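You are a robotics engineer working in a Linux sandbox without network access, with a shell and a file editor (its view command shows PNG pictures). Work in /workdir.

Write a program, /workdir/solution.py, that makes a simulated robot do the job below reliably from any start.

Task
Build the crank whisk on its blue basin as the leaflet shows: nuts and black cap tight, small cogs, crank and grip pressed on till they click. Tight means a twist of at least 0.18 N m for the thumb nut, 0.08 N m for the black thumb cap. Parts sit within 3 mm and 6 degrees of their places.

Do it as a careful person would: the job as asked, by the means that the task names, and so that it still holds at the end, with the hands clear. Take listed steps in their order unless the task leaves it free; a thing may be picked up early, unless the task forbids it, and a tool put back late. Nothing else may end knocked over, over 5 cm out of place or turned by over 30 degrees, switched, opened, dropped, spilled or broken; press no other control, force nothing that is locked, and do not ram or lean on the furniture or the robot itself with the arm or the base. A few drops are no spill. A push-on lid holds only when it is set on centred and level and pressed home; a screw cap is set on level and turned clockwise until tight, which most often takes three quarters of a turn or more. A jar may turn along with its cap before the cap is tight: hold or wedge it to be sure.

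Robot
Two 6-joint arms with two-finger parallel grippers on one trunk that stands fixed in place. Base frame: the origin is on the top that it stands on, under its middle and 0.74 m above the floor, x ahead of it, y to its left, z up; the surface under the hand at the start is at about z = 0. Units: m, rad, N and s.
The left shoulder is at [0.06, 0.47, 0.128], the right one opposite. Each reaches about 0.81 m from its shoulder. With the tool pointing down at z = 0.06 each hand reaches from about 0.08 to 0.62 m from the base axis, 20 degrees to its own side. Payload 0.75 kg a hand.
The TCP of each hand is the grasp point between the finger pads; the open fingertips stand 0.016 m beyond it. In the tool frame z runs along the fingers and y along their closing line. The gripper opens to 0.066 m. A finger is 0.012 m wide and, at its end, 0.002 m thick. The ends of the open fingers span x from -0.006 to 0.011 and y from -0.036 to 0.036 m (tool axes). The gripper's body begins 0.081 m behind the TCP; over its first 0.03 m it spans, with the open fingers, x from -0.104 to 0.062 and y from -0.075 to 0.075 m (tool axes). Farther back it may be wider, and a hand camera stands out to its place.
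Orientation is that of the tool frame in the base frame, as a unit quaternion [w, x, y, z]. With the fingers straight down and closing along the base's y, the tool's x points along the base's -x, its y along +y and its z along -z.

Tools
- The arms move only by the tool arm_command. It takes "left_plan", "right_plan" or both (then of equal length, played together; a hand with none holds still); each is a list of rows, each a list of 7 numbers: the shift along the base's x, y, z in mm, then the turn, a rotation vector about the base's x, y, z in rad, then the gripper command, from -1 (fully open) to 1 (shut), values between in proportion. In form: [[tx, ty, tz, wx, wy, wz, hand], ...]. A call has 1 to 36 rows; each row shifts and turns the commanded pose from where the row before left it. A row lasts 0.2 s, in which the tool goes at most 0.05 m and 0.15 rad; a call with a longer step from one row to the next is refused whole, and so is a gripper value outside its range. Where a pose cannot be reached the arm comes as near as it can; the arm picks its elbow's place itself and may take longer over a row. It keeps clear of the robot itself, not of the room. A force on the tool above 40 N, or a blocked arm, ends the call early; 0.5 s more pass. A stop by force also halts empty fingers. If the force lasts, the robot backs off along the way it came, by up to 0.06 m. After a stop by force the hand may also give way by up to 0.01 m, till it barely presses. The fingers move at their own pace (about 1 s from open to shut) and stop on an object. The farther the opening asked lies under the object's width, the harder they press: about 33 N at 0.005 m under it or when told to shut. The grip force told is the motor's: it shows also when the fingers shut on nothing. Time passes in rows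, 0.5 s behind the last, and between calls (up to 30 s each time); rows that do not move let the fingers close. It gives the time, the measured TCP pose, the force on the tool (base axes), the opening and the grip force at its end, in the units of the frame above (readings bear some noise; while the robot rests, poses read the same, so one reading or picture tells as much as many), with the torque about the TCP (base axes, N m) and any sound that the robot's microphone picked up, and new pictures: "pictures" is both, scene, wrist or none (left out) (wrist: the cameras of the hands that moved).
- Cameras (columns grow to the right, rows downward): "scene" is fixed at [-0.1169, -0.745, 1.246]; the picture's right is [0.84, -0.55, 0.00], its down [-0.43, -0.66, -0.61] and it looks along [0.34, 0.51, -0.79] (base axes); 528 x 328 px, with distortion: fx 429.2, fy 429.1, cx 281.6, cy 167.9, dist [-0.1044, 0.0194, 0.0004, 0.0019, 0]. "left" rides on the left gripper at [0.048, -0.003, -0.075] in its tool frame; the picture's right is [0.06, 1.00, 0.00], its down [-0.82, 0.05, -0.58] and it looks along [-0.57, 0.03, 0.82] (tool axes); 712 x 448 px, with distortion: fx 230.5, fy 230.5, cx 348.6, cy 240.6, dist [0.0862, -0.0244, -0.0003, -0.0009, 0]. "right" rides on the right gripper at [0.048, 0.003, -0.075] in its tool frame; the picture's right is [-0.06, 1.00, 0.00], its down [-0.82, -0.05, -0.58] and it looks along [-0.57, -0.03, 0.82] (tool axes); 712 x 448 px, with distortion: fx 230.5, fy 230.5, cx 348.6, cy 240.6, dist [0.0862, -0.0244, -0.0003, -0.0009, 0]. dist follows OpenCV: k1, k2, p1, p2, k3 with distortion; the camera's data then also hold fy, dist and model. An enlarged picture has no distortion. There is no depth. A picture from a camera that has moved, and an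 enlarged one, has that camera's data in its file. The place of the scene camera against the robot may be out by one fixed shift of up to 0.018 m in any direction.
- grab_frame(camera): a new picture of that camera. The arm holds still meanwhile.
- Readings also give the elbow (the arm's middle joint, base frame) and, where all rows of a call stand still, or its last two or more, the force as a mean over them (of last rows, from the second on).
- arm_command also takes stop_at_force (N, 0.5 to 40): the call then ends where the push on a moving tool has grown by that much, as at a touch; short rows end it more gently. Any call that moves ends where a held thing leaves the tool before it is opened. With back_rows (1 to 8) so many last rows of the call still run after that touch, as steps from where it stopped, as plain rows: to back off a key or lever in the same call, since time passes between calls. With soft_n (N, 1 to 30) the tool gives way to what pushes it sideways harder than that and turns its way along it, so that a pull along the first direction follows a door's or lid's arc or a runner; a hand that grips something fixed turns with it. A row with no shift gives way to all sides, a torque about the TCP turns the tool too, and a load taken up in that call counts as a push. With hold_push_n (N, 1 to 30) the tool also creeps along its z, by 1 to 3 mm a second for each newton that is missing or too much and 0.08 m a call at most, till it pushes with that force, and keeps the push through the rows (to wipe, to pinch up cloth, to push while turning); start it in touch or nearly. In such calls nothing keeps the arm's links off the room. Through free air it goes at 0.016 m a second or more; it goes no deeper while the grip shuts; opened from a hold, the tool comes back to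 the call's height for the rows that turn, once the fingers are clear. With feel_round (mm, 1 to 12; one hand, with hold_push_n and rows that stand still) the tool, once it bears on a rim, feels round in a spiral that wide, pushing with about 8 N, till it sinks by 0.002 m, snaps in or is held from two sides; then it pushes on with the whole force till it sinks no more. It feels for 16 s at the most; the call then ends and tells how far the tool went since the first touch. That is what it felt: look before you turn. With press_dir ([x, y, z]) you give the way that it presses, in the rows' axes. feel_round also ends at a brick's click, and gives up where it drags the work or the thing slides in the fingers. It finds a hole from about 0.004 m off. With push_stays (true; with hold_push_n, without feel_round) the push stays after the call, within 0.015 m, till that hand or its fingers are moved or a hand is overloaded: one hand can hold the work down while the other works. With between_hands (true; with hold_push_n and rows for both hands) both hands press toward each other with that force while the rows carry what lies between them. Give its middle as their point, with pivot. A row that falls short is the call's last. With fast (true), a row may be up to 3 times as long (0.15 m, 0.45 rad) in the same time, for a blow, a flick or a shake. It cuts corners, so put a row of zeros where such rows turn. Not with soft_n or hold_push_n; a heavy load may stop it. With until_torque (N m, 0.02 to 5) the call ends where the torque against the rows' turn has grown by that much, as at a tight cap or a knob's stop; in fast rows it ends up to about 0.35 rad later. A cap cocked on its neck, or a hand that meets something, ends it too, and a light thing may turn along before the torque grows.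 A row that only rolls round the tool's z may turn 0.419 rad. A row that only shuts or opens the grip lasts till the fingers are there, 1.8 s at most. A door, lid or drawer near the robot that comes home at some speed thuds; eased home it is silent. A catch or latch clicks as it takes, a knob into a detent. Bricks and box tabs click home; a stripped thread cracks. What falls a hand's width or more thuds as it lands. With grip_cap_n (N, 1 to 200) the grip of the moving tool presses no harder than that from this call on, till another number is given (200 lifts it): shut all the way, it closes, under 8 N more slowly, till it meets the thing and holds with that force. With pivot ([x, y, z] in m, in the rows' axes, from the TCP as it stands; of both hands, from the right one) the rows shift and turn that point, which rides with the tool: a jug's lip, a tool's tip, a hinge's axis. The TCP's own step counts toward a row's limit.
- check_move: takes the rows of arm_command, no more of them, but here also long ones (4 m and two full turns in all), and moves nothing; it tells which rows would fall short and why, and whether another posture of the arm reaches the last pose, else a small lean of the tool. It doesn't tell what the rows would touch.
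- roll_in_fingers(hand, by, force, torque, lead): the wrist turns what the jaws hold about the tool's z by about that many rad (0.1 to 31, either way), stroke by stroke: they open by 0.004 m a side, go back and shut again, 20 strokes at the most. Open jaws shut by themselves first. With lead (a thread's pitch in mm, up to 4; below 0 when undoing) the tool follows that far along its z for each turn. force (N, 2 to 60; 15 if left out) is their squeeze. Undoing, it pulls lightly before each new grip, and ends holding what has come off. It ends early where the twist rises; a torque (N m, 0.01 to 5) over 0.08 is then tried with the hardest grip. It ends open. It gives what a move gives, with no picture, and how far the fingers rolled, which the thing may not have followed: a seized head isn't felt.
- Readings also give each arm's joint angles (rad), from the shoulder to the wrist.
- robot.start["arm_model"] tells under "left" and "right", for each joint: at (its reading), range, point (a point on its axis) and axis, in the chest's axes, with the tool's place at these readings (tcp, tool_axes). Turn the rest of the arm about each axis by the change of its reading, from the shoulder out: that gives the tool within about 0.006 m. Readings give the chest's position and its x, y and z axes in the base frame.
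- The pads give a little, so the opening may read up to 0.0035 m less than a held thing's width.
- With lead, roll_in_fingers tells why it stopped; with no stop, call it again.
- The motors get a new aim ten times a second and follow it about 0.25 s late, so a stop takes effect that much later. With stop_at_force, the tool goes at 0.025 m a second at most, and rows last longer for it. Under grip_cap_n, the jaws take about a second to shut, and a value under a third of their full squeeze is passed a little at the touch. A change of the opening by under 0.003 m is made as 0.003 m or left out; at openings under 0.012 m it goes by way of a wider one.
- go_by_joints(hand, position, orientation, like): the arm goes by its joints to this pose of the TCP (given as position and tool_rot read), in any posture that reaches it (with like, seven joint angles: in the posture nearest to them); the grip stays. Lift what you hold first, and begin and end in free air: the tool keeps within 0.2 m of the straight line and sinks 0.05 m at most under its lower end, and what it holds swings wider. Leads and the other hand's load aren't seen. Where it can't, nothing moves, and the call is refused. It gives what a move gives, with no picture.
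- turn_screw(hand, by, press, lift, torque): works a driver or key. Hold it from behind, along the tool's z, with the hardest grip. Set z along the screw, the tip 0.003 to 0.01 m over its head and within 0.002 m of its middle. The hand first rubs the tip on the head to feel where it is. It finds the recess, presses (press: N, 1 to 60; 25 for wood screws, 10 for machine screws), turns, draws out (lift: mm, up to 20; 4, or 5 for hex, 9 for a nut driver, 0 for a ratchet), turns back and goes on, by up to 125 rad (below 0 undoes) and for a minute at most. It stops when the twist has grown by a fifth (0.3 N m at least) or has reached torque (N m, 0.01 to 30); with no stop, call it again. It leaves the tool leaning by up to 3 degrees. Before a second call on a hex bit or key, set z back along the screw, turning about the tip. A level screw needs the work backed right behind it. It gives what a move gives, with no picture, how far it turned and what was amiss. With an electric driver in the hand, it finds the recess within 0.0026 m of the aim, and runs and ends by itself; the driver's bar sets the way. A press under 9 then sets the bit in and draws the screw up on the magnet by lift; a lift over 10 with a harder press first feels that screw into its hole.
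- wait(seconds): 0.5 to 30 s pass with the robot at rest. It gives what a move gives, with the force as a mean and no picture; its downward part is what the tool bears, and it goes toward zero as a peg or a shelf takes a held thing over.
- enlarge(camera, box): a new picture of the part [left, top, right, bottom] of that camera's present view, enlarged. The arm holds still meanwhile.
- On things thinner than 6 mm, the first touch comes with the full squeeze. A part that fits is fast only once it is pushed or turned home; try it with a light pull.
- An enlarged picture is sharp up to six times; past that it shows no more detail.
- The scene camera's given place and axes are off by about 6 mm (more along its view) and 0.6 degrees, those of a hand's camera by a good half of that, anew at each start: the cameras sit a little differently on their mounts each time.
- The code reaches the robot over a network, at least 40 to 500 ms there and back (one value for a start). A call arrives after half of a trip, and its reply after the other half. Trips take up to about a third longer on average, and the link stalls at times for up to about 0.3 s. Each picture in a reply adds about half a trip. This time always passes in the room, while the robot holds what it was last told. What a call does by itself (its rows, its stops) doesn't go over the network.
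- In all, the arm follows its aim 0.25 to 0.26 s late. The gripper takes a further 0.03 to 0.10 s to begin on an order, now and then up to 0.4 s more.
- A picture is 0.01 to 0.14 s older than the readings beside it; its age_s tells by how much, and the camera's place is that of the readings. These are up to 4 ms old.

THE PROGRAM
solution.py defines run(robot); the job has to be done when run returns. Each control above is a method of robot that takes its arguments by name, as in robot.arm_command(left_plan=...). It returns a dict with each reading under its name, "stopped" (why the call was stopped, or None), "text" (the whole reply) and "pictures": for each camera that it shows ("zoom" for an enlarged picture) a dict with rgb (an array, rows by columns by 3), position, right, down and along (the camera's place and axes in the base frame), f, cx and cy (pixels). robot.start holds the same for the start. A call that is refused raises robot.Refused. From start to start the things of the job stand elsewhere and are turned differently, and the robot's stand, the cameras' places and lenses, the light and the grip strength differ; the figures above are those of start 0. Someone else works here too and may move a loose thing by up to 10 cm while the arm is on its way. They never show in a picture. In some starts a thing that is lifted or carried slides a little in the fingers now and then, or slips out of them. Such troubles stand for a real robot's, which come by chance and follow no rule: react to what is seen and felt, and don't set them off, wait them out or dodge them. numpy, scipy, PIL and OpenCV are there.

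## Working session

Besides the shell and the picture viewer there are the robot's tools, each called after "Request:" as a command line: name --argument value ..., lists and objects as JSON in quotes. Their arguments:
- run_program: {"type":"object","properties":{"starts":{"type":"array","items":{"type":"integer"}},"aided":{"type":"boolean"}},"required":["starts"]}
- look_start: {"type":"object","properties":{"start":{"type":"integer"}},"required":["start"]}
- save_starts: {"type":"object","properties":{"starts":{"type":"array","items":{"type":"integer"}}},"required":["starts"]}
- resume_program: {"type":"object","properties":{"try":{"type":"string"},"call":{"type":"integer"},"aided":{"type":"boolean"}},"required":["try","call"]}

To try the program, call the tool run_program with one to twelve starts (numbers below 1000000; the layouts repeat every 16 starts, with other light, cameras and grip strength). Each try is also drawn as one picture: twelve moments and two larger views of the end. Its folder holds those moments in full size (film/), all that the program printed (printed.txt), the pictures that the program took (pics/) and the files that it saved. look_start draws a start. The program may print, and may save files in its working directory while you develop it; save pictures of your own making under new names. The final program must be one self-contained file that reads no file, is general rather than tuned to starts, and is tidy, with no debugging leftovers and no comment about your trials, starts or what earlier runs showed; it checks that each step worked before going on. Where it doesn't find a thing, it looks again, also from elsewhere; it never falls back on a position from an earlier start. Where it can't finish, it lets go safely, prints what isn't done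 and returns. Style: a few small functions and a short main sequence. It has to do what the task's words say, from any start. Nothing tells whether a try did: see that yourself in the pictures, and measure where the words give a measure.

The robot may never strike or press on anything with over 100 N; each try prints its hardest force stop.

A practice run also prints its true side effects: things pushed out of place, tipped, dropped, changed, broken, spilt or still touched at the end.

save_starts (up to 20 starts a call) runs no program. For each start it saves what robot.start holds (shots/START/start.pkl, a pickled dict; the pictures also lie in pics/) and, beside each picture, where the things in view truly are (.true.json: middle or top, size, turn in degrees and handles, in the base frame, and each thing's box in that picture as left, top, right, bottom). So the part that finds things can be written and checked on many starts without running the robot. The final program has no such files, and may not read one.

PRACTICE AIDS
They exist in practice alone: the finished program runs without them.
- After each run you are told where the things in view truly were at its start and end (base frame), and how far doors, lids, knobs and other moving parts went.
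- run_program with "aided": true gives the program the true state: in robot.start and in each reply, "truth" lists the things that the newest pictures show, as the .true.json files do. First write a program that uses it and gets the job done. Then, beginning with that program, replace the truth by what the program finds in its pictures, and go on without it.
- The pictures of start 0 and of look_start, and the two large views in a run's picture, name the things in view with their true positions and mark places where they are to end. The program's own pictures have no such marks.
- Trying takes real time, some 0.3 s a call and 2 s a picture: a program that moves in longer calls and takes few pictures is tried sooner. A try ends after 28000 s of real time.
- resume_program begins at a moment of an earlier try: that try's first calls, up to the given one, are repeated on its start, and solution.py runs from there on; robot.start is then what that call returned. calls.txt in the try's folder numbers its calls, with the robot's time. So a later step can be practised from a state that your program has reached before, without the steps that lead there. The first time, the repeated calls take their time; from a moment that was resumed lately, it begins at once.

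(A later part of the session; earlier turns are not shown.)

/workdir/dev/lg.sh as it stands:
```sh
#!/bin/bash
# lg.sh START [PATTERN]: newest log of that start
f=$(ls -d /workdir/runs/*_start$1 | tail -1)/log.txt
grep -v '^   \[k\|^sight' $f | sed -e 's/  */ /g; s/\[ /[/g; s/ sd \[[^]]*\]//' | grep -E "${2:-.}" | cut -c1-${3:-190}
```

```bash
cd /workdir; ls runs | tail -8; wc -l dev/*.py | cut -c1-80; for s in 48 60 58; do echo "== $s"; dev/lg.sh $s 'INSTALL|FAILED|GAVE UP|ALL DONE|CRANK' 170 | head -50; done
```

```text
031_start35
031_start36
031_start37
031_start38
031_start39
032_start48
032_start58
032_start60
   273 dev/act.py
    52 dev/aided.py
   190 dev/arm.py
    19 dev/armfit.py
    48 dev/bundle.py
   253 dev/core.py
    87 dev/dbg.py
   161 dev/find.py
    30 dev/geo.py
    18 dev/kin.py
    11 dev/kk.py
    50 dev/lib.py
    47 dev/main.py
    14 dev/mont.py
   132 dev/move.py
   137 dev/parts.py
    83 dev/plan.py
    77 dev/see.py
    56 dev/shapes.py
    21 dev/sol_aided.py
    27 dev/sol_dev.py
    33 dev/sol_survey.py
    37 dev/sv.py
    39 dev/vis.py
    88 dev/work.py
  1983 total
== 48
INSTALL beater [0. -34. 12.]
INSTALL beater [0. 34. 12.]
INSTALL bridge [0. 0. 95.5]
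INSTALL thumb nut [0. 97. 10.]
INSTALL thumb nut [0. -97. 10.]
INSTALL small cog [0. 34. 10.5]
INSTALL small cog [0. -34. 10.5]
INSTALL drive cog [0. 0. 10.]
INSTALL housing [0. 0. 10.]
INSTALL crank [0. 0. 50.]
INSTALL grip [54.7 0. 8.5]
CRANK off -2.828 right [0.91 0.39 1.03 0.14 1.55 -0.63]
CRANK off -0.535 right [0.91 0.4 0.99 0.13 1.58 -0.67]
INSTALL thumb cap [0. 0. 63.]
FAILED install the whisk is not where it was 1451.2 call 1199
FAILED install the whisk is not to be seen 1460.7 call 1208
CRANK off 0.663 right [0.91 0.41 0.97 0.13 1.61 -0.65]
INSTALL guard [1. 0. 88.5]
INSTALL guard [-1. 0. 88.5]
CRANK off 2.054 right [0.9 0.45 0.9 0.12 1.66 -0.68]
ALL DONE 1756.3
== 60
INSTALL beater [0. -34. 12.]
INSTALL beater [0. 34. 12.]
INSTALL bridge [0. 0. 95.5]
INSTALL thumb nut [0. 97. 10.]
INSTALL thumb nut [0. -97. 10.]
INSTALL small cog [0. 34. 10.5]
INSTALL small cog [0. -34. 10.5]
INSTALL drive cog [0. 0. 10.]
INSTALL housing [0. 0. 10.]
INSTALL crank [0. 0. 50.]
INSTALL grip [54.7 0. 8.5]
CRANK off 6.742 left [-0.95 0.53 0.76 -0.23 1.6 0.58]
CRANK off 0.143 left [-0.94 0.57 0.68 -0.23 1.66 0.69]
INSTALL thumb cap [0. 0. 63.]
CRANK off 0.777 left [-0.94 0.58 0.67 -0.23 1.67 0.67]
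INSTALL guard [1. 0. 88.5]
INSTALL guard [-1. 0. 88.5]
CRANK off 0.908 left [-0.94 0.56 0.7 -0.24 1.64 0.67]
ALL DONE 1761.8
== 58
INSTALL beater [0. -34. 12.]
INSTALL beater [0. 34. 12.]
INSTALL bridge [0. 0. 95.5]
INSTALL thumb nut [0. 97. 10.]
INSTALL thumb nut [0. -97. 10.]
INSTALL small cog [0. 34. 10.5]
INSTALL small cog [0. -34. 10.5]
INSTALL drive cog [0. 0. 10.]
INSTALL housing [0. 0. 10.]
INSTALL crank [0. 0. 50.]
INSTALL grip [54.7 0. 8.5]
CRANK off 2.055 right [0.92 0.36 1.06 0.14 1.53 -0.53]
INSTALL thumb cap [0. 0. 63.]
CRANK off 4.026 right [0.92 0.38 1.02 0.12 1.54 -0.52]
CRANK off -0.381 right [0.94 0.38 1.02 0.07 1.56 -0.45]
INSTALL guard [1. 0. 88.5]
INSTALL guard [-1. 0. 88.5]
CRANK off 1.162 right [0.95 0.41 0.96 0.05 1.61 -0.43]
ALL DONE 1880.0
```

```bash
cd /workdir; cat dev/main.py dev/act.py
```

```text
from act import *  # DEV

# ---------------------------------------------------------------- the job

def get_ready(shop):
    for arm in shop.arms:
        arm.park()
    for arm in shop.arms[::-1]:
        get_bearings(arm)
        arm.park()
    find_leaflet(shop)
    checkpoint(shop, 'calibrated')  # DEV

def install(shop, kind, seat):
    """Put a part of this kind on the seat, unless one is there, and make it fast."""
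    part = next((p for p in shop.fitted(kind) if np.allclose(p.seat, seat)), None) or bring(shop, kind, seat)
    if not part.fast:
        checkpoint(shop, 'set ' + kind.name)  # DEV
        (tighten if kind.torque else press)(shop, part)
        part.fast = True

def recover(shop):
    """After a mishap: make sure of the whisk, and get both hands empty and clear."""
    busy = max(shop.arms, key=lambda arm: norm(arm.q - PARKED))
    busy.relax()
    busy.stay(4)
    if busy.part and busy.width < 3:
        shop.lose(busy.part)
        busy.part = None
    if not busy.part:
        let_go(busy)
    find_whisk(shop, busy)
    if busy.part:
        put_down(shop, busy, nearest_layby(shop, busy))

def persist(robot, shop, step, *args):
    """Do a step; after a mishap, put things right and try again a little differently."""
    for attempt in range(8):
        shop.chance = min(attempt, 4)
        try:
            if attempt:
                recover(shop)
            return step(shop, *args)
        except (Failed, robot.Refused) as mishap:
            why = mishap
            log('FAILED', step.__name__, why, shop.arms[0].robot.t, 'call', shop.arms[0].robot.n)  # DEV
    raise Failed(why)
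from plan import *  # DEV

# ---------------------------------------------------------------- fine moves

def aim(arm, held, goal, above, tolerance, span=10):
    """Stand so that a dip of the shoulder brings the pose `held`, which rides with the tool, down to the goal.

    The big joints stick and jump by millimetres, so the wrist makes up for what they leave."""
    def miss(q):
        return gap(arm.tool(q) @ held, goal)[..., [0, 1, 2, 5]] * [1, 1, 1, span]

    ideal, free, lever = arm.joints(goal @ inv(held)), np.r_[[SHOULDER], WRIST], arm.lever(arm.tool())
    for k in range(9):
        dipped = np.where(abs(ideal - arm.q) > [2.5 / lever, 9, .01, 9, 9, 9], ideal, arm.q)
        for _ in range(3):
            J = (miss(dipped + 1e-4 * free) - miss(dipped)).T * 1e4
            dipped -= np.linalg.solve(J.T @ J + 25 * np.eye(4), J.T @ miss(dipped)) @ free
        rise = (dipped[1] - arm.q[1]) * lever - above
        level = abs(rise) < 1.2 + above / 6 + k / 8
        left = norm(miss(np.r_[arm.q[0], dipped[1], arm.q[2:]])[[0, 1, 3]])
        if level and left < tolerance * (1 + k / 8) or k == 8:
            break
        arm.follow([np.r_[dipped[0], arm.q[1] + (not level) * rise / lever, dipped[2:]]], .3)
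    log('    aim', k, left, 'above', miss(arm.q)[2])  # DEV

def dip(arm, by):
    """Lower the tool by the shoulder alone."""
    arm.follow([arm.q + SHOULDER * by / arm.lever(arm.tool())], .1)

def lead(arm):
    """How far (mrad) the shoulder is held back from its command: over 2, the tool bears on something."""
    return 1000 * (arm.order - arm.q)[1]

def wiggle(arm, goal, radius, span):
    """Circle the held part about the goal's axis by the wrist alone, so that the arm keeps bearing down."""
    def miss(q):
        return gap(arm.tool(q) @ arm.held, goal)[..., [0, 1, 5]] * [1, 1, span]

    J = (miss(arm.q + 1e-4 * WRIST) - miss(arm.q)).T * 1e4
    t = np.linspace(0, 4 * np.pi, 17)
    circle = radius * np.c_[np.cos(t), np.sin(t), np.sin(1.5 * t) * .7] * (t < t[-1])[:, None]
    path = arm.q + np.linalg.solve(J.T @ J + 25 * np.eye(3), J.T @ (circle - np.clip(miss(arm.q), -2, 2)).T).T @ WRIST
    arm.follow(path, .12)

# ---------------------------------------------------------------- taking and setting down

def come_to(shop, arm, part, G, opening):
    """Bring the open jaws to the pose G on the part."""
    arm.opening, planned = min(opening, OPEN), part.T @ G @ pose(PAD)

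    def grasp():
        now = part.T @ G @ pose(PAD)
        if norm(gap(now, planned)[3:5]) > .16:
            raise Failed(f'the {part.kind.name} lies otherwise than it seemed')
        return pose(now[:3, 3], about(Z, gap(now, planned)[5]) @ planned[:3, :3]) @ pose(-PAD)

    travel(shop, arm, grasp() @ pose(Z * -40))
    for reach, back in ((12, 22), (2, 2)):
        if part.seat is not None:
            check_base(shop, arm, part.kind, 4)
        check(shop, arm, part, reach if part.seat is None else 2)
        arm.slide(grasp() @ pose(Z * -back), .4)
    aim(arm, pose(PAD), grasp() @ pose(PAD), 0, 1.3, part.kind.radius / 2)

def take(shop, arm, part, G, width):
    come_to(shop, arm, part, G, width + 2 * ROOM)
    held = inv(arm.tool()) @ part.T
    arm.set_jaws(0)
    log('  width', arm.width, arm.reply[arm.side + '_grasp_force'], 'held0', held[:3, 3])  # DEV
    if abs(arm.width - width + 2) > 4:
        raise Failed(f'the {part.kind.name} is not well in the hand')
    arm.part, arm.held, arm.clicked = part, held, False
    arm.slide(raised(arm.tool(), 30), .4)
    check_hand(shop, arm, 4)

def let_go(arm):
    arm.part = None
    arm.set_jaws(max(arm.width + 10, 15))
    arm.relax()
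    arm.slide(arm.tool() @ pose(Z * -35), .4)

def put_down(shop, arm, place):
    """Leave the held part on the table. How it then lies has to be seen anew."""
    part = arm.part
    travel(shop, arm, raised(place, 20) @ inv(arm.held))
    arm.slide(raised(place, 7) @ inv(arm.held), .3)
    for _ in range(4):
        if lead(arm) < 2:
            dip(arm, 4)
    log('  put down', gap(part.T, place) * [1, 1, 1, 57, 57, 57], lead(arm))  # DEV
    let_go(arm)
    shop.lose(part)

def lower(arm, goal, span):
    """Let the held part down over its pin. Tells whether it came to rest in its place.

    Where it catches, it is wiggled, or lifted and tried a little to one side."""
    kind, catches, lowest, bias = arm.part.kind, 0, np.inf, 0 * X
    for _ in range(60):
        height = (arm.part.T - goal)[2, 3]
        if height < lowest - 3:
            catches, lowest = 0, height
        bears = lead(arm) > 2 + 2 * (catches % 2)
        log('  lower', catches, gap(arm.part.T, goal) * [1, 1, 1, 57, 57, 57], 'lead', ((arm.order - arm.q) * 1000).round())  # DEV
        if height < kind.rest + 2.5 * bears or catches == 8:
            return catches < 8
        catches += bears
        if bears and catches % 2:
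            wiggle(arm, goal, .7 + .2 * catches, span)
        elif bears:
            arm.relax()
            bias = about(Z, 1.2 * catches) @ X * 1.2
            aim(arm, arm.held, pose(bias + height * Z) @ goal, 4, .7, span)
        else:
            if kind.rest + 5 < height < kind.narrow - 8 and not catches:
                aim(arm, arm.held, pose(bias + (height - 4) * Z) @ goal, 4, 1.2, span)
            dip(arm, 4)
    return False

def set_on(shop, arm, seat):
    """Bring the held part over its seat and let it down there."""
    part = arm.part
    kind, span = part.kind, part.kind.radius * (not part.kind.round) + 10

    def over(height, aside=0):
        return shop.place(kind, seat) @ pose([aside, 0, height])

    top = max(p.dots[:, 2].max() for p in shop.fitted()) - over(0)[2, 3]
    travel(shop, arm, over(max(top + 10, kind.clear), kind.aside) @ inv(arm.held))
    check_hand(shop, arm, 4)
    check_base(shop, arm, kind, 6)
    arm.slide(over(kind.clear, kind.aside) @ inv(arm.held), .5)
    for _ in range(3):
        arm.slide(over(kind.narrow + 8) @ inv(arm.held), .3)
        check_hand(shop, arm, 2)
        check_base(shop, arm, kind, 3)
        aim(arm, arm.held, over(kind.narrow), 5, .7, span)
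        if lower(arm, over(0), span):
            if not arm.clicked:
                check_hand(shop, arm, 3)
            log('  on', gap(part.T, over(0)) * [1, 1, 1, 57, 57, 57])  # DEV
            if arm.clicked or (part.T - over(0))[2, 3] < kind.rest + 4:
                return
        arm.relax()
        arm.slide(raised(arm.tool(), (over(kind.narrow + 10) - part.T)[2, 3]), .3)
        check_hand(shop, arm, 4)
    raise Failed(f'the {kind.name} does not go on')

def height_on(shop, arm, part, seat):
    """Look at a part on its seat. Gives how far it still has to go down."""
    check_base(shop, arm, part.kind, 6)
    check(shop, arm, part, 4)
    off = gap(part.T, shop.place(part.kind, seat))
    log('  seated', off * [1, 1, 1, 57, 57, 57], 'basin', gap(shop.basin.T, pose(Z * 12))[[0, 1, 5]] * [1, 1, 57])  # DEV
    if norm(off[:2]) > 3 or off[2] > part.kind.rest + 3 or norm(off[3:5]) > .15:
        part.seat = None
        raise Failed(f'the {part.kind.name} is not in its place')
    return off[2]

def bring(shop, kind, seat):
    """Bring a part of this kind onto the seat, by way of the table where it cannot go there at once."""
    for _ in range(5):
        if not shop.loose(kind):
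            search(shop, kind)
        if not shop.loose(kind):
            raise Failed(f'no {kind.name} is to be found')
        goal = shop.place(kind, seat)
        (cost, arm, G, width, place, direct), part = min(((route(shop, p, goal), p) for p in shop.loose(kind)), key=lambda r: r[0][0])
        if cost > 1e3:
            shop.lose(part)
            raise Failed(f'the {kind.name} cannot be taken as it lies')
        take(shop, arm, part, G, width)
        place = place @ pose(R=about(Z, spin(G @ arm.held, pose()) * kind.round))
        if direct:
            set_on(shop, arm, seat @ inv(goal) @ place)
            part.fast = arm.clicked or not (kind.crown or kind.torque)
            let_go(arm)
            part.T, part.seat = raised(shop.place(kind, seat @ inv(goal) @ place), kind.rest * (not part.fast)), seat
            height = height_on(shop, arm, part, seat)
            part.T = raised(shop.place(kind, seat @ inv(goal) @ place), height * (not part.fast))
            return part
        put_down(shop, arm, place)
        search(shop, kind)
    raise Failed(f'the {kind.name} does not come to lie well')

# ---------------------------------------------------------------- pressing and screwing

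def press(shop, part):
    """Push the part down with both fingertips till it clicks."""
    kind, (top, width) = part.kind, part.kind.crown
    G = tool_at(Z * (top + 8), ANY_WAY, np.arange(-25, 26, 5))[None]
    cost = shop.vary(np.array([effort(arm, part.T @ G, np.array([width]), shop.cloud(part), 35) for arm in shop.arms]))
    a, _, k = np.unravel_index(np.argmin(cost + 30 * (1 + G[..., 2, 2])), cost.shape)
    arm = shop.arms[a]
    log('PRESS', kind.name, arm.side, G[0, k, :3, 2], cost[a, 0, k])  # DEV
    come_to(shop, arm, part, G[0, k], width)
    arm.clicked = False
    for force in (12, 22, 30):
        if not arm.clicked:
            arm.stay(7, hold_push_n=force, press_dir=[0, 0, -1])
            log('  press', force, arm.clicked, arm.reply[arm.side + '_force'], (inv(part.T) @ arm.tool() @ pose(PAD))[:3, 3])  # DEV
    arm.relax()
    arm.slide(arm.tool() @ pose(Z * -35), .4)
    part.T = raised(part.T, (shop.place(kind, part.seat) - part.T)[2, 3] * arm.clicked)
    if height_on(shop, arm, part, part.seat) > (3 if arm.clicked else 1.2):
        raise Failed(f'the {kind.name} does not click home')
    part.T[:3, 3] = shop.place(kind, part.seat)[:3, 3]

def strokes(shop, part):
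    """The arm that can turn the part best, and the tool's poses over one stroke, counted from the part's foot."""
    (point, width, *_), options = part.kind.holds[0], []
    for arm in shop.arms:
        for lean in np.radians([0, 6, 9, 12, 15, 18, 22]):
            swings = np.linspace(2.5, -2.5, 41)
            G = pose(point, about(Z, arm.heading(part.middle) + swings) @ about(Y, -lean) @ DOWN) @ pose(Z * -PAD[2])
            T = pose(part.T[:3, 3]) @ G
            good = (arm.slack(T) > .2) & (hand(width + 8).clearance(T, shop.cloud(part)) > 1)
            reach = int(np.cumprod(good[20:] & good[20::-1]).sum())
            options.append((shop.vary(reach - 12 * lean), arm, G[21 - reach:20 + reach]))
    return max(options, key=lambda option: option[0])[1:]

def twist(arm, torque):
    """Roll the hand on in small steps. Tells whether the part then holds well over that torque."""
    arm.relax()
    for _ in range(14):
        arm.follow([arm.q + ROLL * .025], .2)
        log('    twist', arm.q[5], (arm.order - arm.q)[5], arm.reply[arm.side + '_wrist_torque'])  # DEV
        if arm.reply[arm.side + '_wrist_torque'][2] > 2 * torque + .08:
            return True
    return False

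def tighten(shop, part):
    """Turn the part clockwise, stroke by stroke, till it is tight."""
    arm, G = strokes(shop, part)
    kind, width, upright = part.kind, part.kind.holds[0][1], G[0, 2, 2] < -.9999
    log('TIGHTEN', arm.side, len(G), G[0, :3, 2])  # DEV
    come_to(shop, arm, part, inv(part.T) @ pose(part.T[:3, 3]) @ G[0], width + 2 * ROOM)
    for _ in range(30):
        aim(arm, pose(Z * PAD[2]), pose(part.T[:3, 3]) @ G[0] @ pose(Z * PAD[2]), 0, .8, 1)
        arm.relax()
        arm.set_jaws(0)
        path = arm.joints(pose(part.T[:3, 3]) @ G)
        path = arm.q + (path - path[0]) * (ROLL if upright else 1)
        tight = not arm.follow(path, .35 if upright else .8, until_torque=kind.torque + .03) and twist(arm, kind.torque)
        log('  stroke', arm.q[5], arm.width, (arm.q - path[-1]) * 1000, arm.reply[arm.side + '_wrist_torque'])  # DEV
        arm.set_jaws(width + 10)
        arm.relax()
        arm.follow(path[:np.argmin(norm(path - arm.q, axis=1)) + 1][::-1])
        if height_on(shop, arm, part, part.seat) < 2.5 and tight:
            return let_go(arm)
    raise Failed(f'the {kind.name} does not get tight')

def align_crank(shop):
    """Bring the crank back along the bridge: the jaws close in on its grip from both sides."""
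    crank, = shop.fitted(CRANK)
    G = tool_at(GRIP.seats[0][:3, 3] + Z * 29, [180], [-12])[0]
    arm = min(shop.arms, key=lambda arm: strain(arm, crank.T @ G))
    arm.opening = OPEN
    travel(shop, arm, raised(crank.T @ G, 35))
    for _ in range(12):
        check_base(shop, arm, GRIP, 6)
        off = spin(crank.T, shop.place(CRANK, crank.seat))
        log('CRANK off', off * 57, arm.side, arm.q)  # DEV
        if abs(off) < .045:
            return
        crank.T = crank.T @ pose(R=about(Z, -np.clip(off, -.22, .22)))
        for height in (35, 2):
            arm.slide(raised(crank.T @ G, height), .3)
        aim(arm, pose(PAD), crank.T @ G @ pose(PAD), 0, .8)
        arm.set_jaws(0)
        arm.set_jaws(OPEN)
        arm.slide(raised(crank.T @ G, 35))
    raise Failed('the crank does not stay along the bridge')
```

```bash
cd /workdir; cat dev/sol_dev.py dev/parts.py dev/work.py; ls runs/032_start48 runs/032_start48/film | head -40
```

```text
import sys; sys.path.insert(0, '/workdir/dev')
import main
from main import *
import traceback
def run(robot):
    if robot.start.get('truth') and robot.start.get('t', 0) < 1: STATE['start_truth'] = robot.start['truth']
    try:
        shop = restore(robot, vars(main))
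        if not shop:
            shop = Shop(Spy(robot))
            get_ready(shop)
        if len(shop.parts) == 3:
            persist(robot, shop, search, *STEPS)
            checkpoint(shop, 'searched')
        for kind in STEPS:
            for seat in kind.seats:
                if not any(np.allclose(p.seat, seat) and p.fast for p in shop.fitted(kind)):
                    log('INSTALL', kind.name, seat[:3, 3])
                    persist(robot, shop, install, kind, seat)
                    checkpoint(shop, 'done ' + kind.name)
            if shop.fitted(GRIP):
                persist(robot, shop, align_crank)
        for arm in shop.arms:
            park(shop, arm)
        log('ALL DONE', shop.arms[0].robot.t)
    except Exception:
        log('GAVE UP', traceback.format_exc()); print('gave up')
from arm import *  # DEV

# ---------------------------------------------------------------- the things
# The room's frame: its origin is on the table under the basin, x leads away from the robot, y along the basin's ears.

BOARD_TOP, RIM, STUD, PEG = 12, 95.5, 97, 34
BOARD = box(-165, 165, -460.5, 460.5, 0, 11.4)
ANY_WAY = range(0, 360, 15)

def off_board(P):
    """How far these points lie outside the board's outline."""
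    return (abs(P[..., :2]) - BOARD.max((0, 1))[:2]).max(-1)

def over_ground(P):
    """How far these points lie from table and board."""
    return np.minimum(P[..., 2], np.maximum(P[..., 2] - BOARD_TOP, off_board(P)))

def stable_turns(corners, is_round):
    """The turns in which a body with these corners, counted from its weight's middle, lies still on a level top."""
    planes = ConvexHull(corners).equations
    down, height = planes[:, :3], planes[:, 3]
    down = down[(-height[:, None] * down @ down.T + height).max(1) < .03]
    tilts = np.arccos(np.clip(-down[:, 2], -1, 1))
    kinds = np.c_[tilts, down[:, :2] * (not is_round)]
    first = best_few(kinds, -tilts, 9, .2)
    return turn(unit(np.cross(Z, down[first]) + 1e-6 * Y) * tilts[first, None])

class Kind:
    """A kind of thing, in its own frame: the origin is at its foot, and z is up once it is in its place.

    colour: its log brightness, redness and yellowness.
    folds: how often its look repeats in a turn. ways: the turns about z in which it fits its place.
    holds: (point, width, directions of the jaws in degrees, cost) for where it can be taken.
    on, seats: the part that it goes on, and its places there.
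    heights: over its seat, where it is clear of all, where its fit gets narrow, and where it comes to rest by itself.
    aside: how far along its x it keeps off till it is down at the narrow fit.
    crown: (height, width) at which the fingertips press it home. torque: what makes it tight."""
    def __init__(self, name, bodies, colour=(0, 0, 0), folds=1, ways=(0,), holds=(), on=None, seats=(), heights=(0, 0, 0),
                 aside=0, crown=None, torque=0):
        self.name, self.bodies, self.colour, self.folds, self.holds = name, bodies, colour, folds, holds
        self.on, self.seats, self.aside, self.crown, self.torque = on, seats, aside, crown, torque
        self.clear, self.narrow, self.rest = heights
        self.ways, self.round = pose(R=about(Z, np.radians(ways))), len(ways) > 2
        self.vivid = norm(colour[1:]) > .5
        corners = np.concatenate([b.reshape(-1, 3) for b in bodies])
        self.middle = (corners.min(0) + corners.max(0)) / 2
        self.radius = norm(corners - self.middle, axis=1).max()
        self.shape = Shape(*bodies, spacing=.5 + self.radius / 120)
        cells = np.unique(np.round(self.shape.points / (3 + self.radius / 40)), axis=0, return_index=True)[1]
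        self.dots = self.shape.points[cells]
        self.postures = stable_turns(corners - self.dots.mean(0), self.round)

def teeth(count, root, tip):
    return prism(star(count, (-.26, root), (-.105, tip), (.105, tip), (.26, root)), 0, 10)

def segment(r, chord):
    a = np.linspace(-1, 1, 13) * np.arccos(chord / r)
    return np.c_[r * np.cos(a), r * np.sin(a)]

def at_both_ends(*bodies):
    return [b * [side, side, 1] for b in bodies for side in (1, -1)]

def pair(y, z):
    return [pose([0, y, z]), pose([0, -y, z])]

LEAFLET = Kind('leaflet', [prism([(-96.5, 0), (96.5, 0), (37.5, 265)], *np.linspace(-210, 210, 22)) @ about(X, -np.pi / 2)])
STANDS = Kind('stands', [*(box(-50, 30, y - 6, y + 6, 0, 12) for y in (235, 365)),
                         *(lathe((4, 0), (4, 20), (0, 20), x=98, y=y, n=12) for y in (199, 299))])
PEDESTAL = Kind('pedestal', [lathe((112, 0), (112, 20), (112, 40), (112, 55), (92, 65), *((74, z) for z in range(70, 200, 20)), (0, 190))])
MAST = Kind('mast', [np.array([ring(58, z, -60 - max(0, z - 100) * .4, 0, 20) for z in range(0, 330, 20)])])
BASIN = Kind('basin', [
    lathe((66.4, 0), (66.4, 6), (71, 6.2), (74.35, 23), (77.85, 95.8), (73.4, 95.8), (70.8, 25), (67.1, 12), (0, 12), n=64),
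    *at_both_ends(box(-19.9, 19.9, 74, 112.7, 85.3, 94.6), lathe((3, 94.6), (3, 119), (2.4, 119.8), (0, 119.8), y=STUD, n=16))])
BEATER = Kind('beater', [
    lathe((4.4, 3), (4.4, 1), (5.4, 0), (8, 0), (8, 24), (5, 29), (5, 61.7), (7.5, 61.7), (7.5, 69.7), (5, 69.7),
          (5, 93.3), (4, 93.3), (4, 108.4), (2, 112), (0, 112), n=24),
    *(wire(.9, (7, 5.6), (17, 8), (24.45, 14.8), (27.5, 26.5), (25.55, 40.5), (18, 54.7), (6.5, 66.3)) @ about(Z, k * np.pi / 4)
      for k in range(8))],
    colour=(4.55, .08, .12), folds=8, ways=ANY_WAY, holds=[(Z * 84, 10, [0], 0), (Z * 101, 8, [0], 8)],
    on=BASIN, seats=pair(-PEG, 12), heights=(100, 22, 0))
BRIDGE = Kind('bridge', [
    box(-28.1, 28.1, -112.1, 112.1, 0, 10.1), lathe((4.9, 10), (4.9, 62.7), (2.9, 62.7), (2.9, 72), (1.5, 74), (0, 74), n=16),
    *at_both_ends(box(-27.9, 27.9, 59.8, 63.4, 10, 14.5), hole(3.45, 10.1, y=STUD), hole(5.4, 10.1, y=PEG))],
    colour=(5.3, .03, .03), folds=2, ways=(0, 180),
    holds=[(Z * 40, 10, [-15, 0, 15], 0), (Z * 50, 10, [45, 90, 135], 12), (Z * 6, 56, [90], 12)],
    on=BASIN, seats=[pose(Z * RIM)], heights=(48, 28.5, 0))
NUT = Kind('thumb nut', [
    prism(star(18, (0, 14), (.5, 13.3)), 5.6, 15.5), lathe((3.3, 0), (6.5, 0), (7, .5), (7, 5.6)), hole(3.3, 15.5)],
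    colour=(4.45, .27, .87), folds=18, ways=ANY_WAY, holds=[(Z * 10.5, 28, [0], 0), (Z * 7, 28, [0], 8)],
    on=BRIDGE, seats=pair(STUD, 10), heights=(28, 14.5, 6), torque=.18)
COG = Kind('small cog', [
    teeth(14, 12.35, 15.35), lathe((9.5, 10), (9.5, 19.4), (8.9, 20), (4.35, 20), (4.35, 10)), hole(5.35, 0, under=True)],
    colour=(4.7, .2, 1), folds=14, ways=ANY_WAY, holds=[(Z * 18, 19, [0], 0), (Z * 5, 28, [0], 8)],
    on=BRIDGE, seats=pair(PEG, 10.5), heights=(32, 17, 5), crown=(20, 10))
DRIVE = Kind('drive cog', [
    teeth(20, 18.4, 21.3), lathe((11, 10), (11, 39.4), (10.4, 40), (8, 40), (8, 50), (6.85, 52), (5.45, 52), (5.45, 10))],
    colour=(4.45, .64, 1), folds=20, ways=ANY_WAY, holds=[(Z * 31, 22, [0], 0), (Z * 5, 40, [0], 12)],
    on=BRIDGE, seats=[pose(Z * 10)], heights=(78, 53, 0))
HOUSING = Kind('housing', [
    box(-27.9, 27.9, -58, 58, 0, 27.8), hole(11.9, 27.8), box(-25, 25, -55, 55, 0, 1)[:2]],
    colour=(4.55, -.75, -.31), folds=2, ways=(0, 180), holds=[(Z * 18, 56, [90], 0)],
    on=BRIDGE, seats=[pose(Z * 10)], heights=(78, 15, 0))
CRANK = Kind('crank', [
    lathe((8.4, 0), (14, 0), (14, 10.8), (8.4, 10.8), (8.4, 0)), box(12, 63.4, -7.8, 7.8, .3, 8.3),
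    lathe((4, 8.3), (4, 27.2), (2.5, 29.7), (0, 29.7), x=54.7, n=16)],
    colour=(4.9, .04, .05),
    holds=[(Z * 7, 28, [*range(-30, 31, 15), *range(150, 211, 15)], 0), ((30, 0, 6), 16, [0, 180], 10), ((54.7, 0, 20), 8, ANY_WAY[::3], 15)],
    on=BRIDGE, seats=[pose(Z * 50, about(Z, -np.pi / 2))], heights=(38, 12, 5), crown=(10.8, 21))
GRIP = Kind('grip', [
    lathe((4.4, 6), (4.4, .6), (5, 0), (10.3, 0), (11, .7), (11, 22), (13.4, 25.9), (13.5, 29.5), (12.9, 31.9), (9.5, 35.3), (0, 37.3))],
    colour=(4.4, 1.06, .5), ways=ANY_WAY, holds=[(Z * 16, 24, [0], 0)],
    on=CRANK, seats=[pose([54.7, 0, 8.5])], heights=(35, 21, 5), crown=(36.5, 10))
CAP = Kind('thumb cap', [
    *(prism(star(12, (0, 13.6), (.25, 13.1), (.5, 12.5), (.75, 13.1)), *z) for z in ((0, 12), (12.6, 16.6))), hole(3.3, 0, under=True)],
    colour=(4, .03, .01), folds=12, ways=ANY_WAY, holds=[(Z * 10, 26, [0], 0), (Z * 6, 26, [0], 8)],
    on=BRIDGE, seats=[pose(Z * 63)], heights=(25, 11, 5), torque=.08)
GUARD = Kind('guard', [
    prism(segment(78.5, 29), 7, 10.1), prism(segment(70, 29.9), 0, 7), box(46, 57, -15, 15, 10.1, 27.2)],
    colour=(5.2, .04, .03),
    holds=[((51.5, 0, 21), 11, [90, 270], 0), ((51.5, 0, 21), 30, [0, 180], 0), ((53.7, 0, 7), 49.5, [90, 270], 15)],
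    on=BASIN, seats=[pose([side, 0, RIM - 7], about(Z, a)) for side, a in ((1, 0), (-1, np.pi))], heights=(32, 8, 0), aside=20)
STEPS = [BEATER, BRIDGE, NUT, COG, DRIVE, HOUSING, CRANK, GRIP, CAP, GUARD]
FRAME = [BASIN, BRIDGE, HOUSING]
BENCH = Shape(BOARD, *(body + Z * BOARD_TOP for body in BASIN.bodies), spacing=2.5)

class Part:
    """A thing and where it was last seen; its seat once it is on one, and whether it is fast there."""
    def __init__(self, kind, T, seat=None):
        self.kind, self.T, self.seat, self.fast = kind, T, seat, False

    @property
    def middle(self):
        return apply(self.T, self.kind.middle)

    @property
    def dots(self):
        return apply(self.T, self.kind.dots)
from see import *  # DEV

# ---------------------------------------------------------------- looking closely

SEEN = .42      # the share of a part's edges that has to show where it is taken to be

def spin(T, T0):
    """How far T is turned from T0 about its own z."""
    M = T0[:3, :3].T @ T[:3, :3]
    return np.arctan2(M[1, 0] - M[0, 1], M[0, 0] + M[1, 1])

def shifted(view, kind, guesses, reach):
    """The guesses at a part's pose, each shifted within reach to where it matches the view best: (match, pose), best first."""
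    ray = apply(guesses[0], kind.middle) - view.T[:3, 3]
    pixel = norm(ray) / view.f
    level = int(np.clip(np.log2(max(reach / 5, .5) / pixel), 1, 4))
    side = unit(np.cross(view.T[:3, 1], ray))
    shifts = grid(reach, pixel * 2 ** level) @ [side, np.cross(unit(ray), side), Z]
    ranked = []
    for T in guesses:
        P, D = view.edges(kind.shape, T, 100)
        scores = view.match(P + shifts[:, None], D, level) if len(P) > 10 else [-1]
        ranked.append((np.max(scores), pose(shifts[np.argmax(scores)]) @ T))
    return sorted(ranked, key=lambda guess: -guess[0])

def refine(view, kind, starts, reach, prior):
    """The best fit of a part from these starts, with its teeth or wires in step, and the share of its edges that show."""
    phases = pose(R=about(Z, np.arange(3 if kind.folds > 2 else 1) * 2 * np.pi / 3 / kind.folds))
    T = best_fit(kind.shape, starts, [view], max(reach / 3.5, 1), prior)[0]
    return best_fit(kind.shape, T @ phases, [view], 1, prior)[:2]

def observe(shop, arm, part, reach, turns=np.eye(3)[None]):
    """Look at a part near its last pose, and note where it is. Tells whether it was seen."""
    kind = part.kind
    arm.settle()
    guesses = part.T @ pose(R=turns)
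    around = cube(part.middle, max(kind.radius * (kind.radius < 40) + reach + 4, 30))
    view = arm.look(np.r_[apply(guesses, kind.dots[::5]).reshape(-1, 3), around], shop.screens(part))
    anchor = kind.middle * (len(turns) == 1)

    def prior(T):
        return np.r_[(apply(T, anchor) - apply(part.T, anchor)) / reach, (T[:3, 2] - part.T[:3, 2]) / .1]

    T, score = refine(view, kind, [guesses[0], *(T for _, T in shifted(view, kind, guesses, reach)[:3])], reach, prior)
    log('  see', kind.name, round(score, 2), 'at', T[:3, 3], 'moved', gap(T, part.T) * [1, 1, 1, 57, 57, 57], truth_of(arm, kind, T)); keep(view, [(kind.shape, T)], kind.name.split()[-1])  # DEV
    if score > SEEN:
        part.T = T @ pose(R=about(Z, -spin(T, part.T) * kind.round))
    return score > SEEN

def observe_whisk(shop, arm, reach):
    """Look at the basin with what is built on it, and move all of that to where it shows. Tells whether it was seen."""
    frame, was = [p for p in shop.fitted() if p.kind in FRAME], raised(shop.basin.T, -BOARD_TOP)
    shape = Shape(*(apply(inv(was) @ p.T, body) for p in frame for body in p.kind.bodies), spacing=1.5)
    view = arm.look(np.r_[apply(was, shape.points[::20]), cube(shop.basin.middle, 2 * reach)], shop.screens(*frame))

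    def prior(T):
        return np.r_[gap(T, was)[:2] / reach, T[2, 3] / 2, T[:2, 2] / .006]

    starts = [spot_basin(view, shape, was[:3, 3])] if reach > 20 else [fit(shape, was, [view], r, prior) for r in (1, reach)]
    T, score, _ = fit(shape, max(starts, key=lambda found: found[1])[0], [view], 1, prior)
    log('  see whisk', round(score, 2), 'at', T[:3, 3], 'moved', gap(T, was) * [1, 1, 1, 57, 57, 57], truth_of(arm, BASIN, raised(T, 12))); keep(view, [(shape, T)], 'whisk')  # DEV
    if score > SEEN:
        level = pose(apply(T, Z * (BOARD_TOP + RIM)) - Z * (BOARD_TOP + RIM), about(Z, spin(T, pose())))
        for part in shop.fitted():
            part.T = level @ inv(was) @ part.T
    return score > SEEN

def check(shop, arm, part, reach):
    """Make sure of a part that is not in the hand."""
    if not observe(shop, arm, part, reach):
        shop.lose(part)
        raise Failed(f'the {part.kind.name} is not where it was')

def check_hand(shop, arm, reach):
    if arm.width < 3 or not observe(shop, arm, arm.part, reach):
        raise Failed(f'the {arm.part.kind.name} has slipped')
    arm.held = inv(arm.tool()) @ arm.part.T
    log('  held', arm.held[:3, 3], arm.held[:3, 2], 'width', arm.width)  # DEV

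def check_base(shop, arm, kind, reach):
    """Make sure of what a part of this kind goes on. The crank turns freely on its post."""
    if not observe_whisk(shop, arm, reach):
        raise Failed('the whisk is not where it was')
    if kind.on is CRANK:
        if not observe(shop, arm, shop.fitted(CRANK)[0], 1.5, about(Z, np.radians(np.r_[0:40:2.5, -40:0:2.5]))):
            raise Failed('the crank is not to be seen')
        for grip in shop.fitted(GRIP):
            grip.T = raised(shop.place(GRIP, grip.seat), GRIP.rest * (not grip.fast))
runs/032_start48:
calls.txt
ck
film
film.png
k
log.txt
pics
printed.txt
solution.py

runs/032_start48/film:
00_0s.png
01_52s.png
02_100s.png
03_163s.png
04_249s.png
05_379s.png
06_633s.png
07_784s.png
08_971s.png
09_1194s.png
10_1468s.png
11_1756s.png
```

```bash
cd /workdir; ls start0/pics
```

```text
000_left.json
000_left.png
000_right.json
000_right.png
000_scene.json
000_scene.png
```

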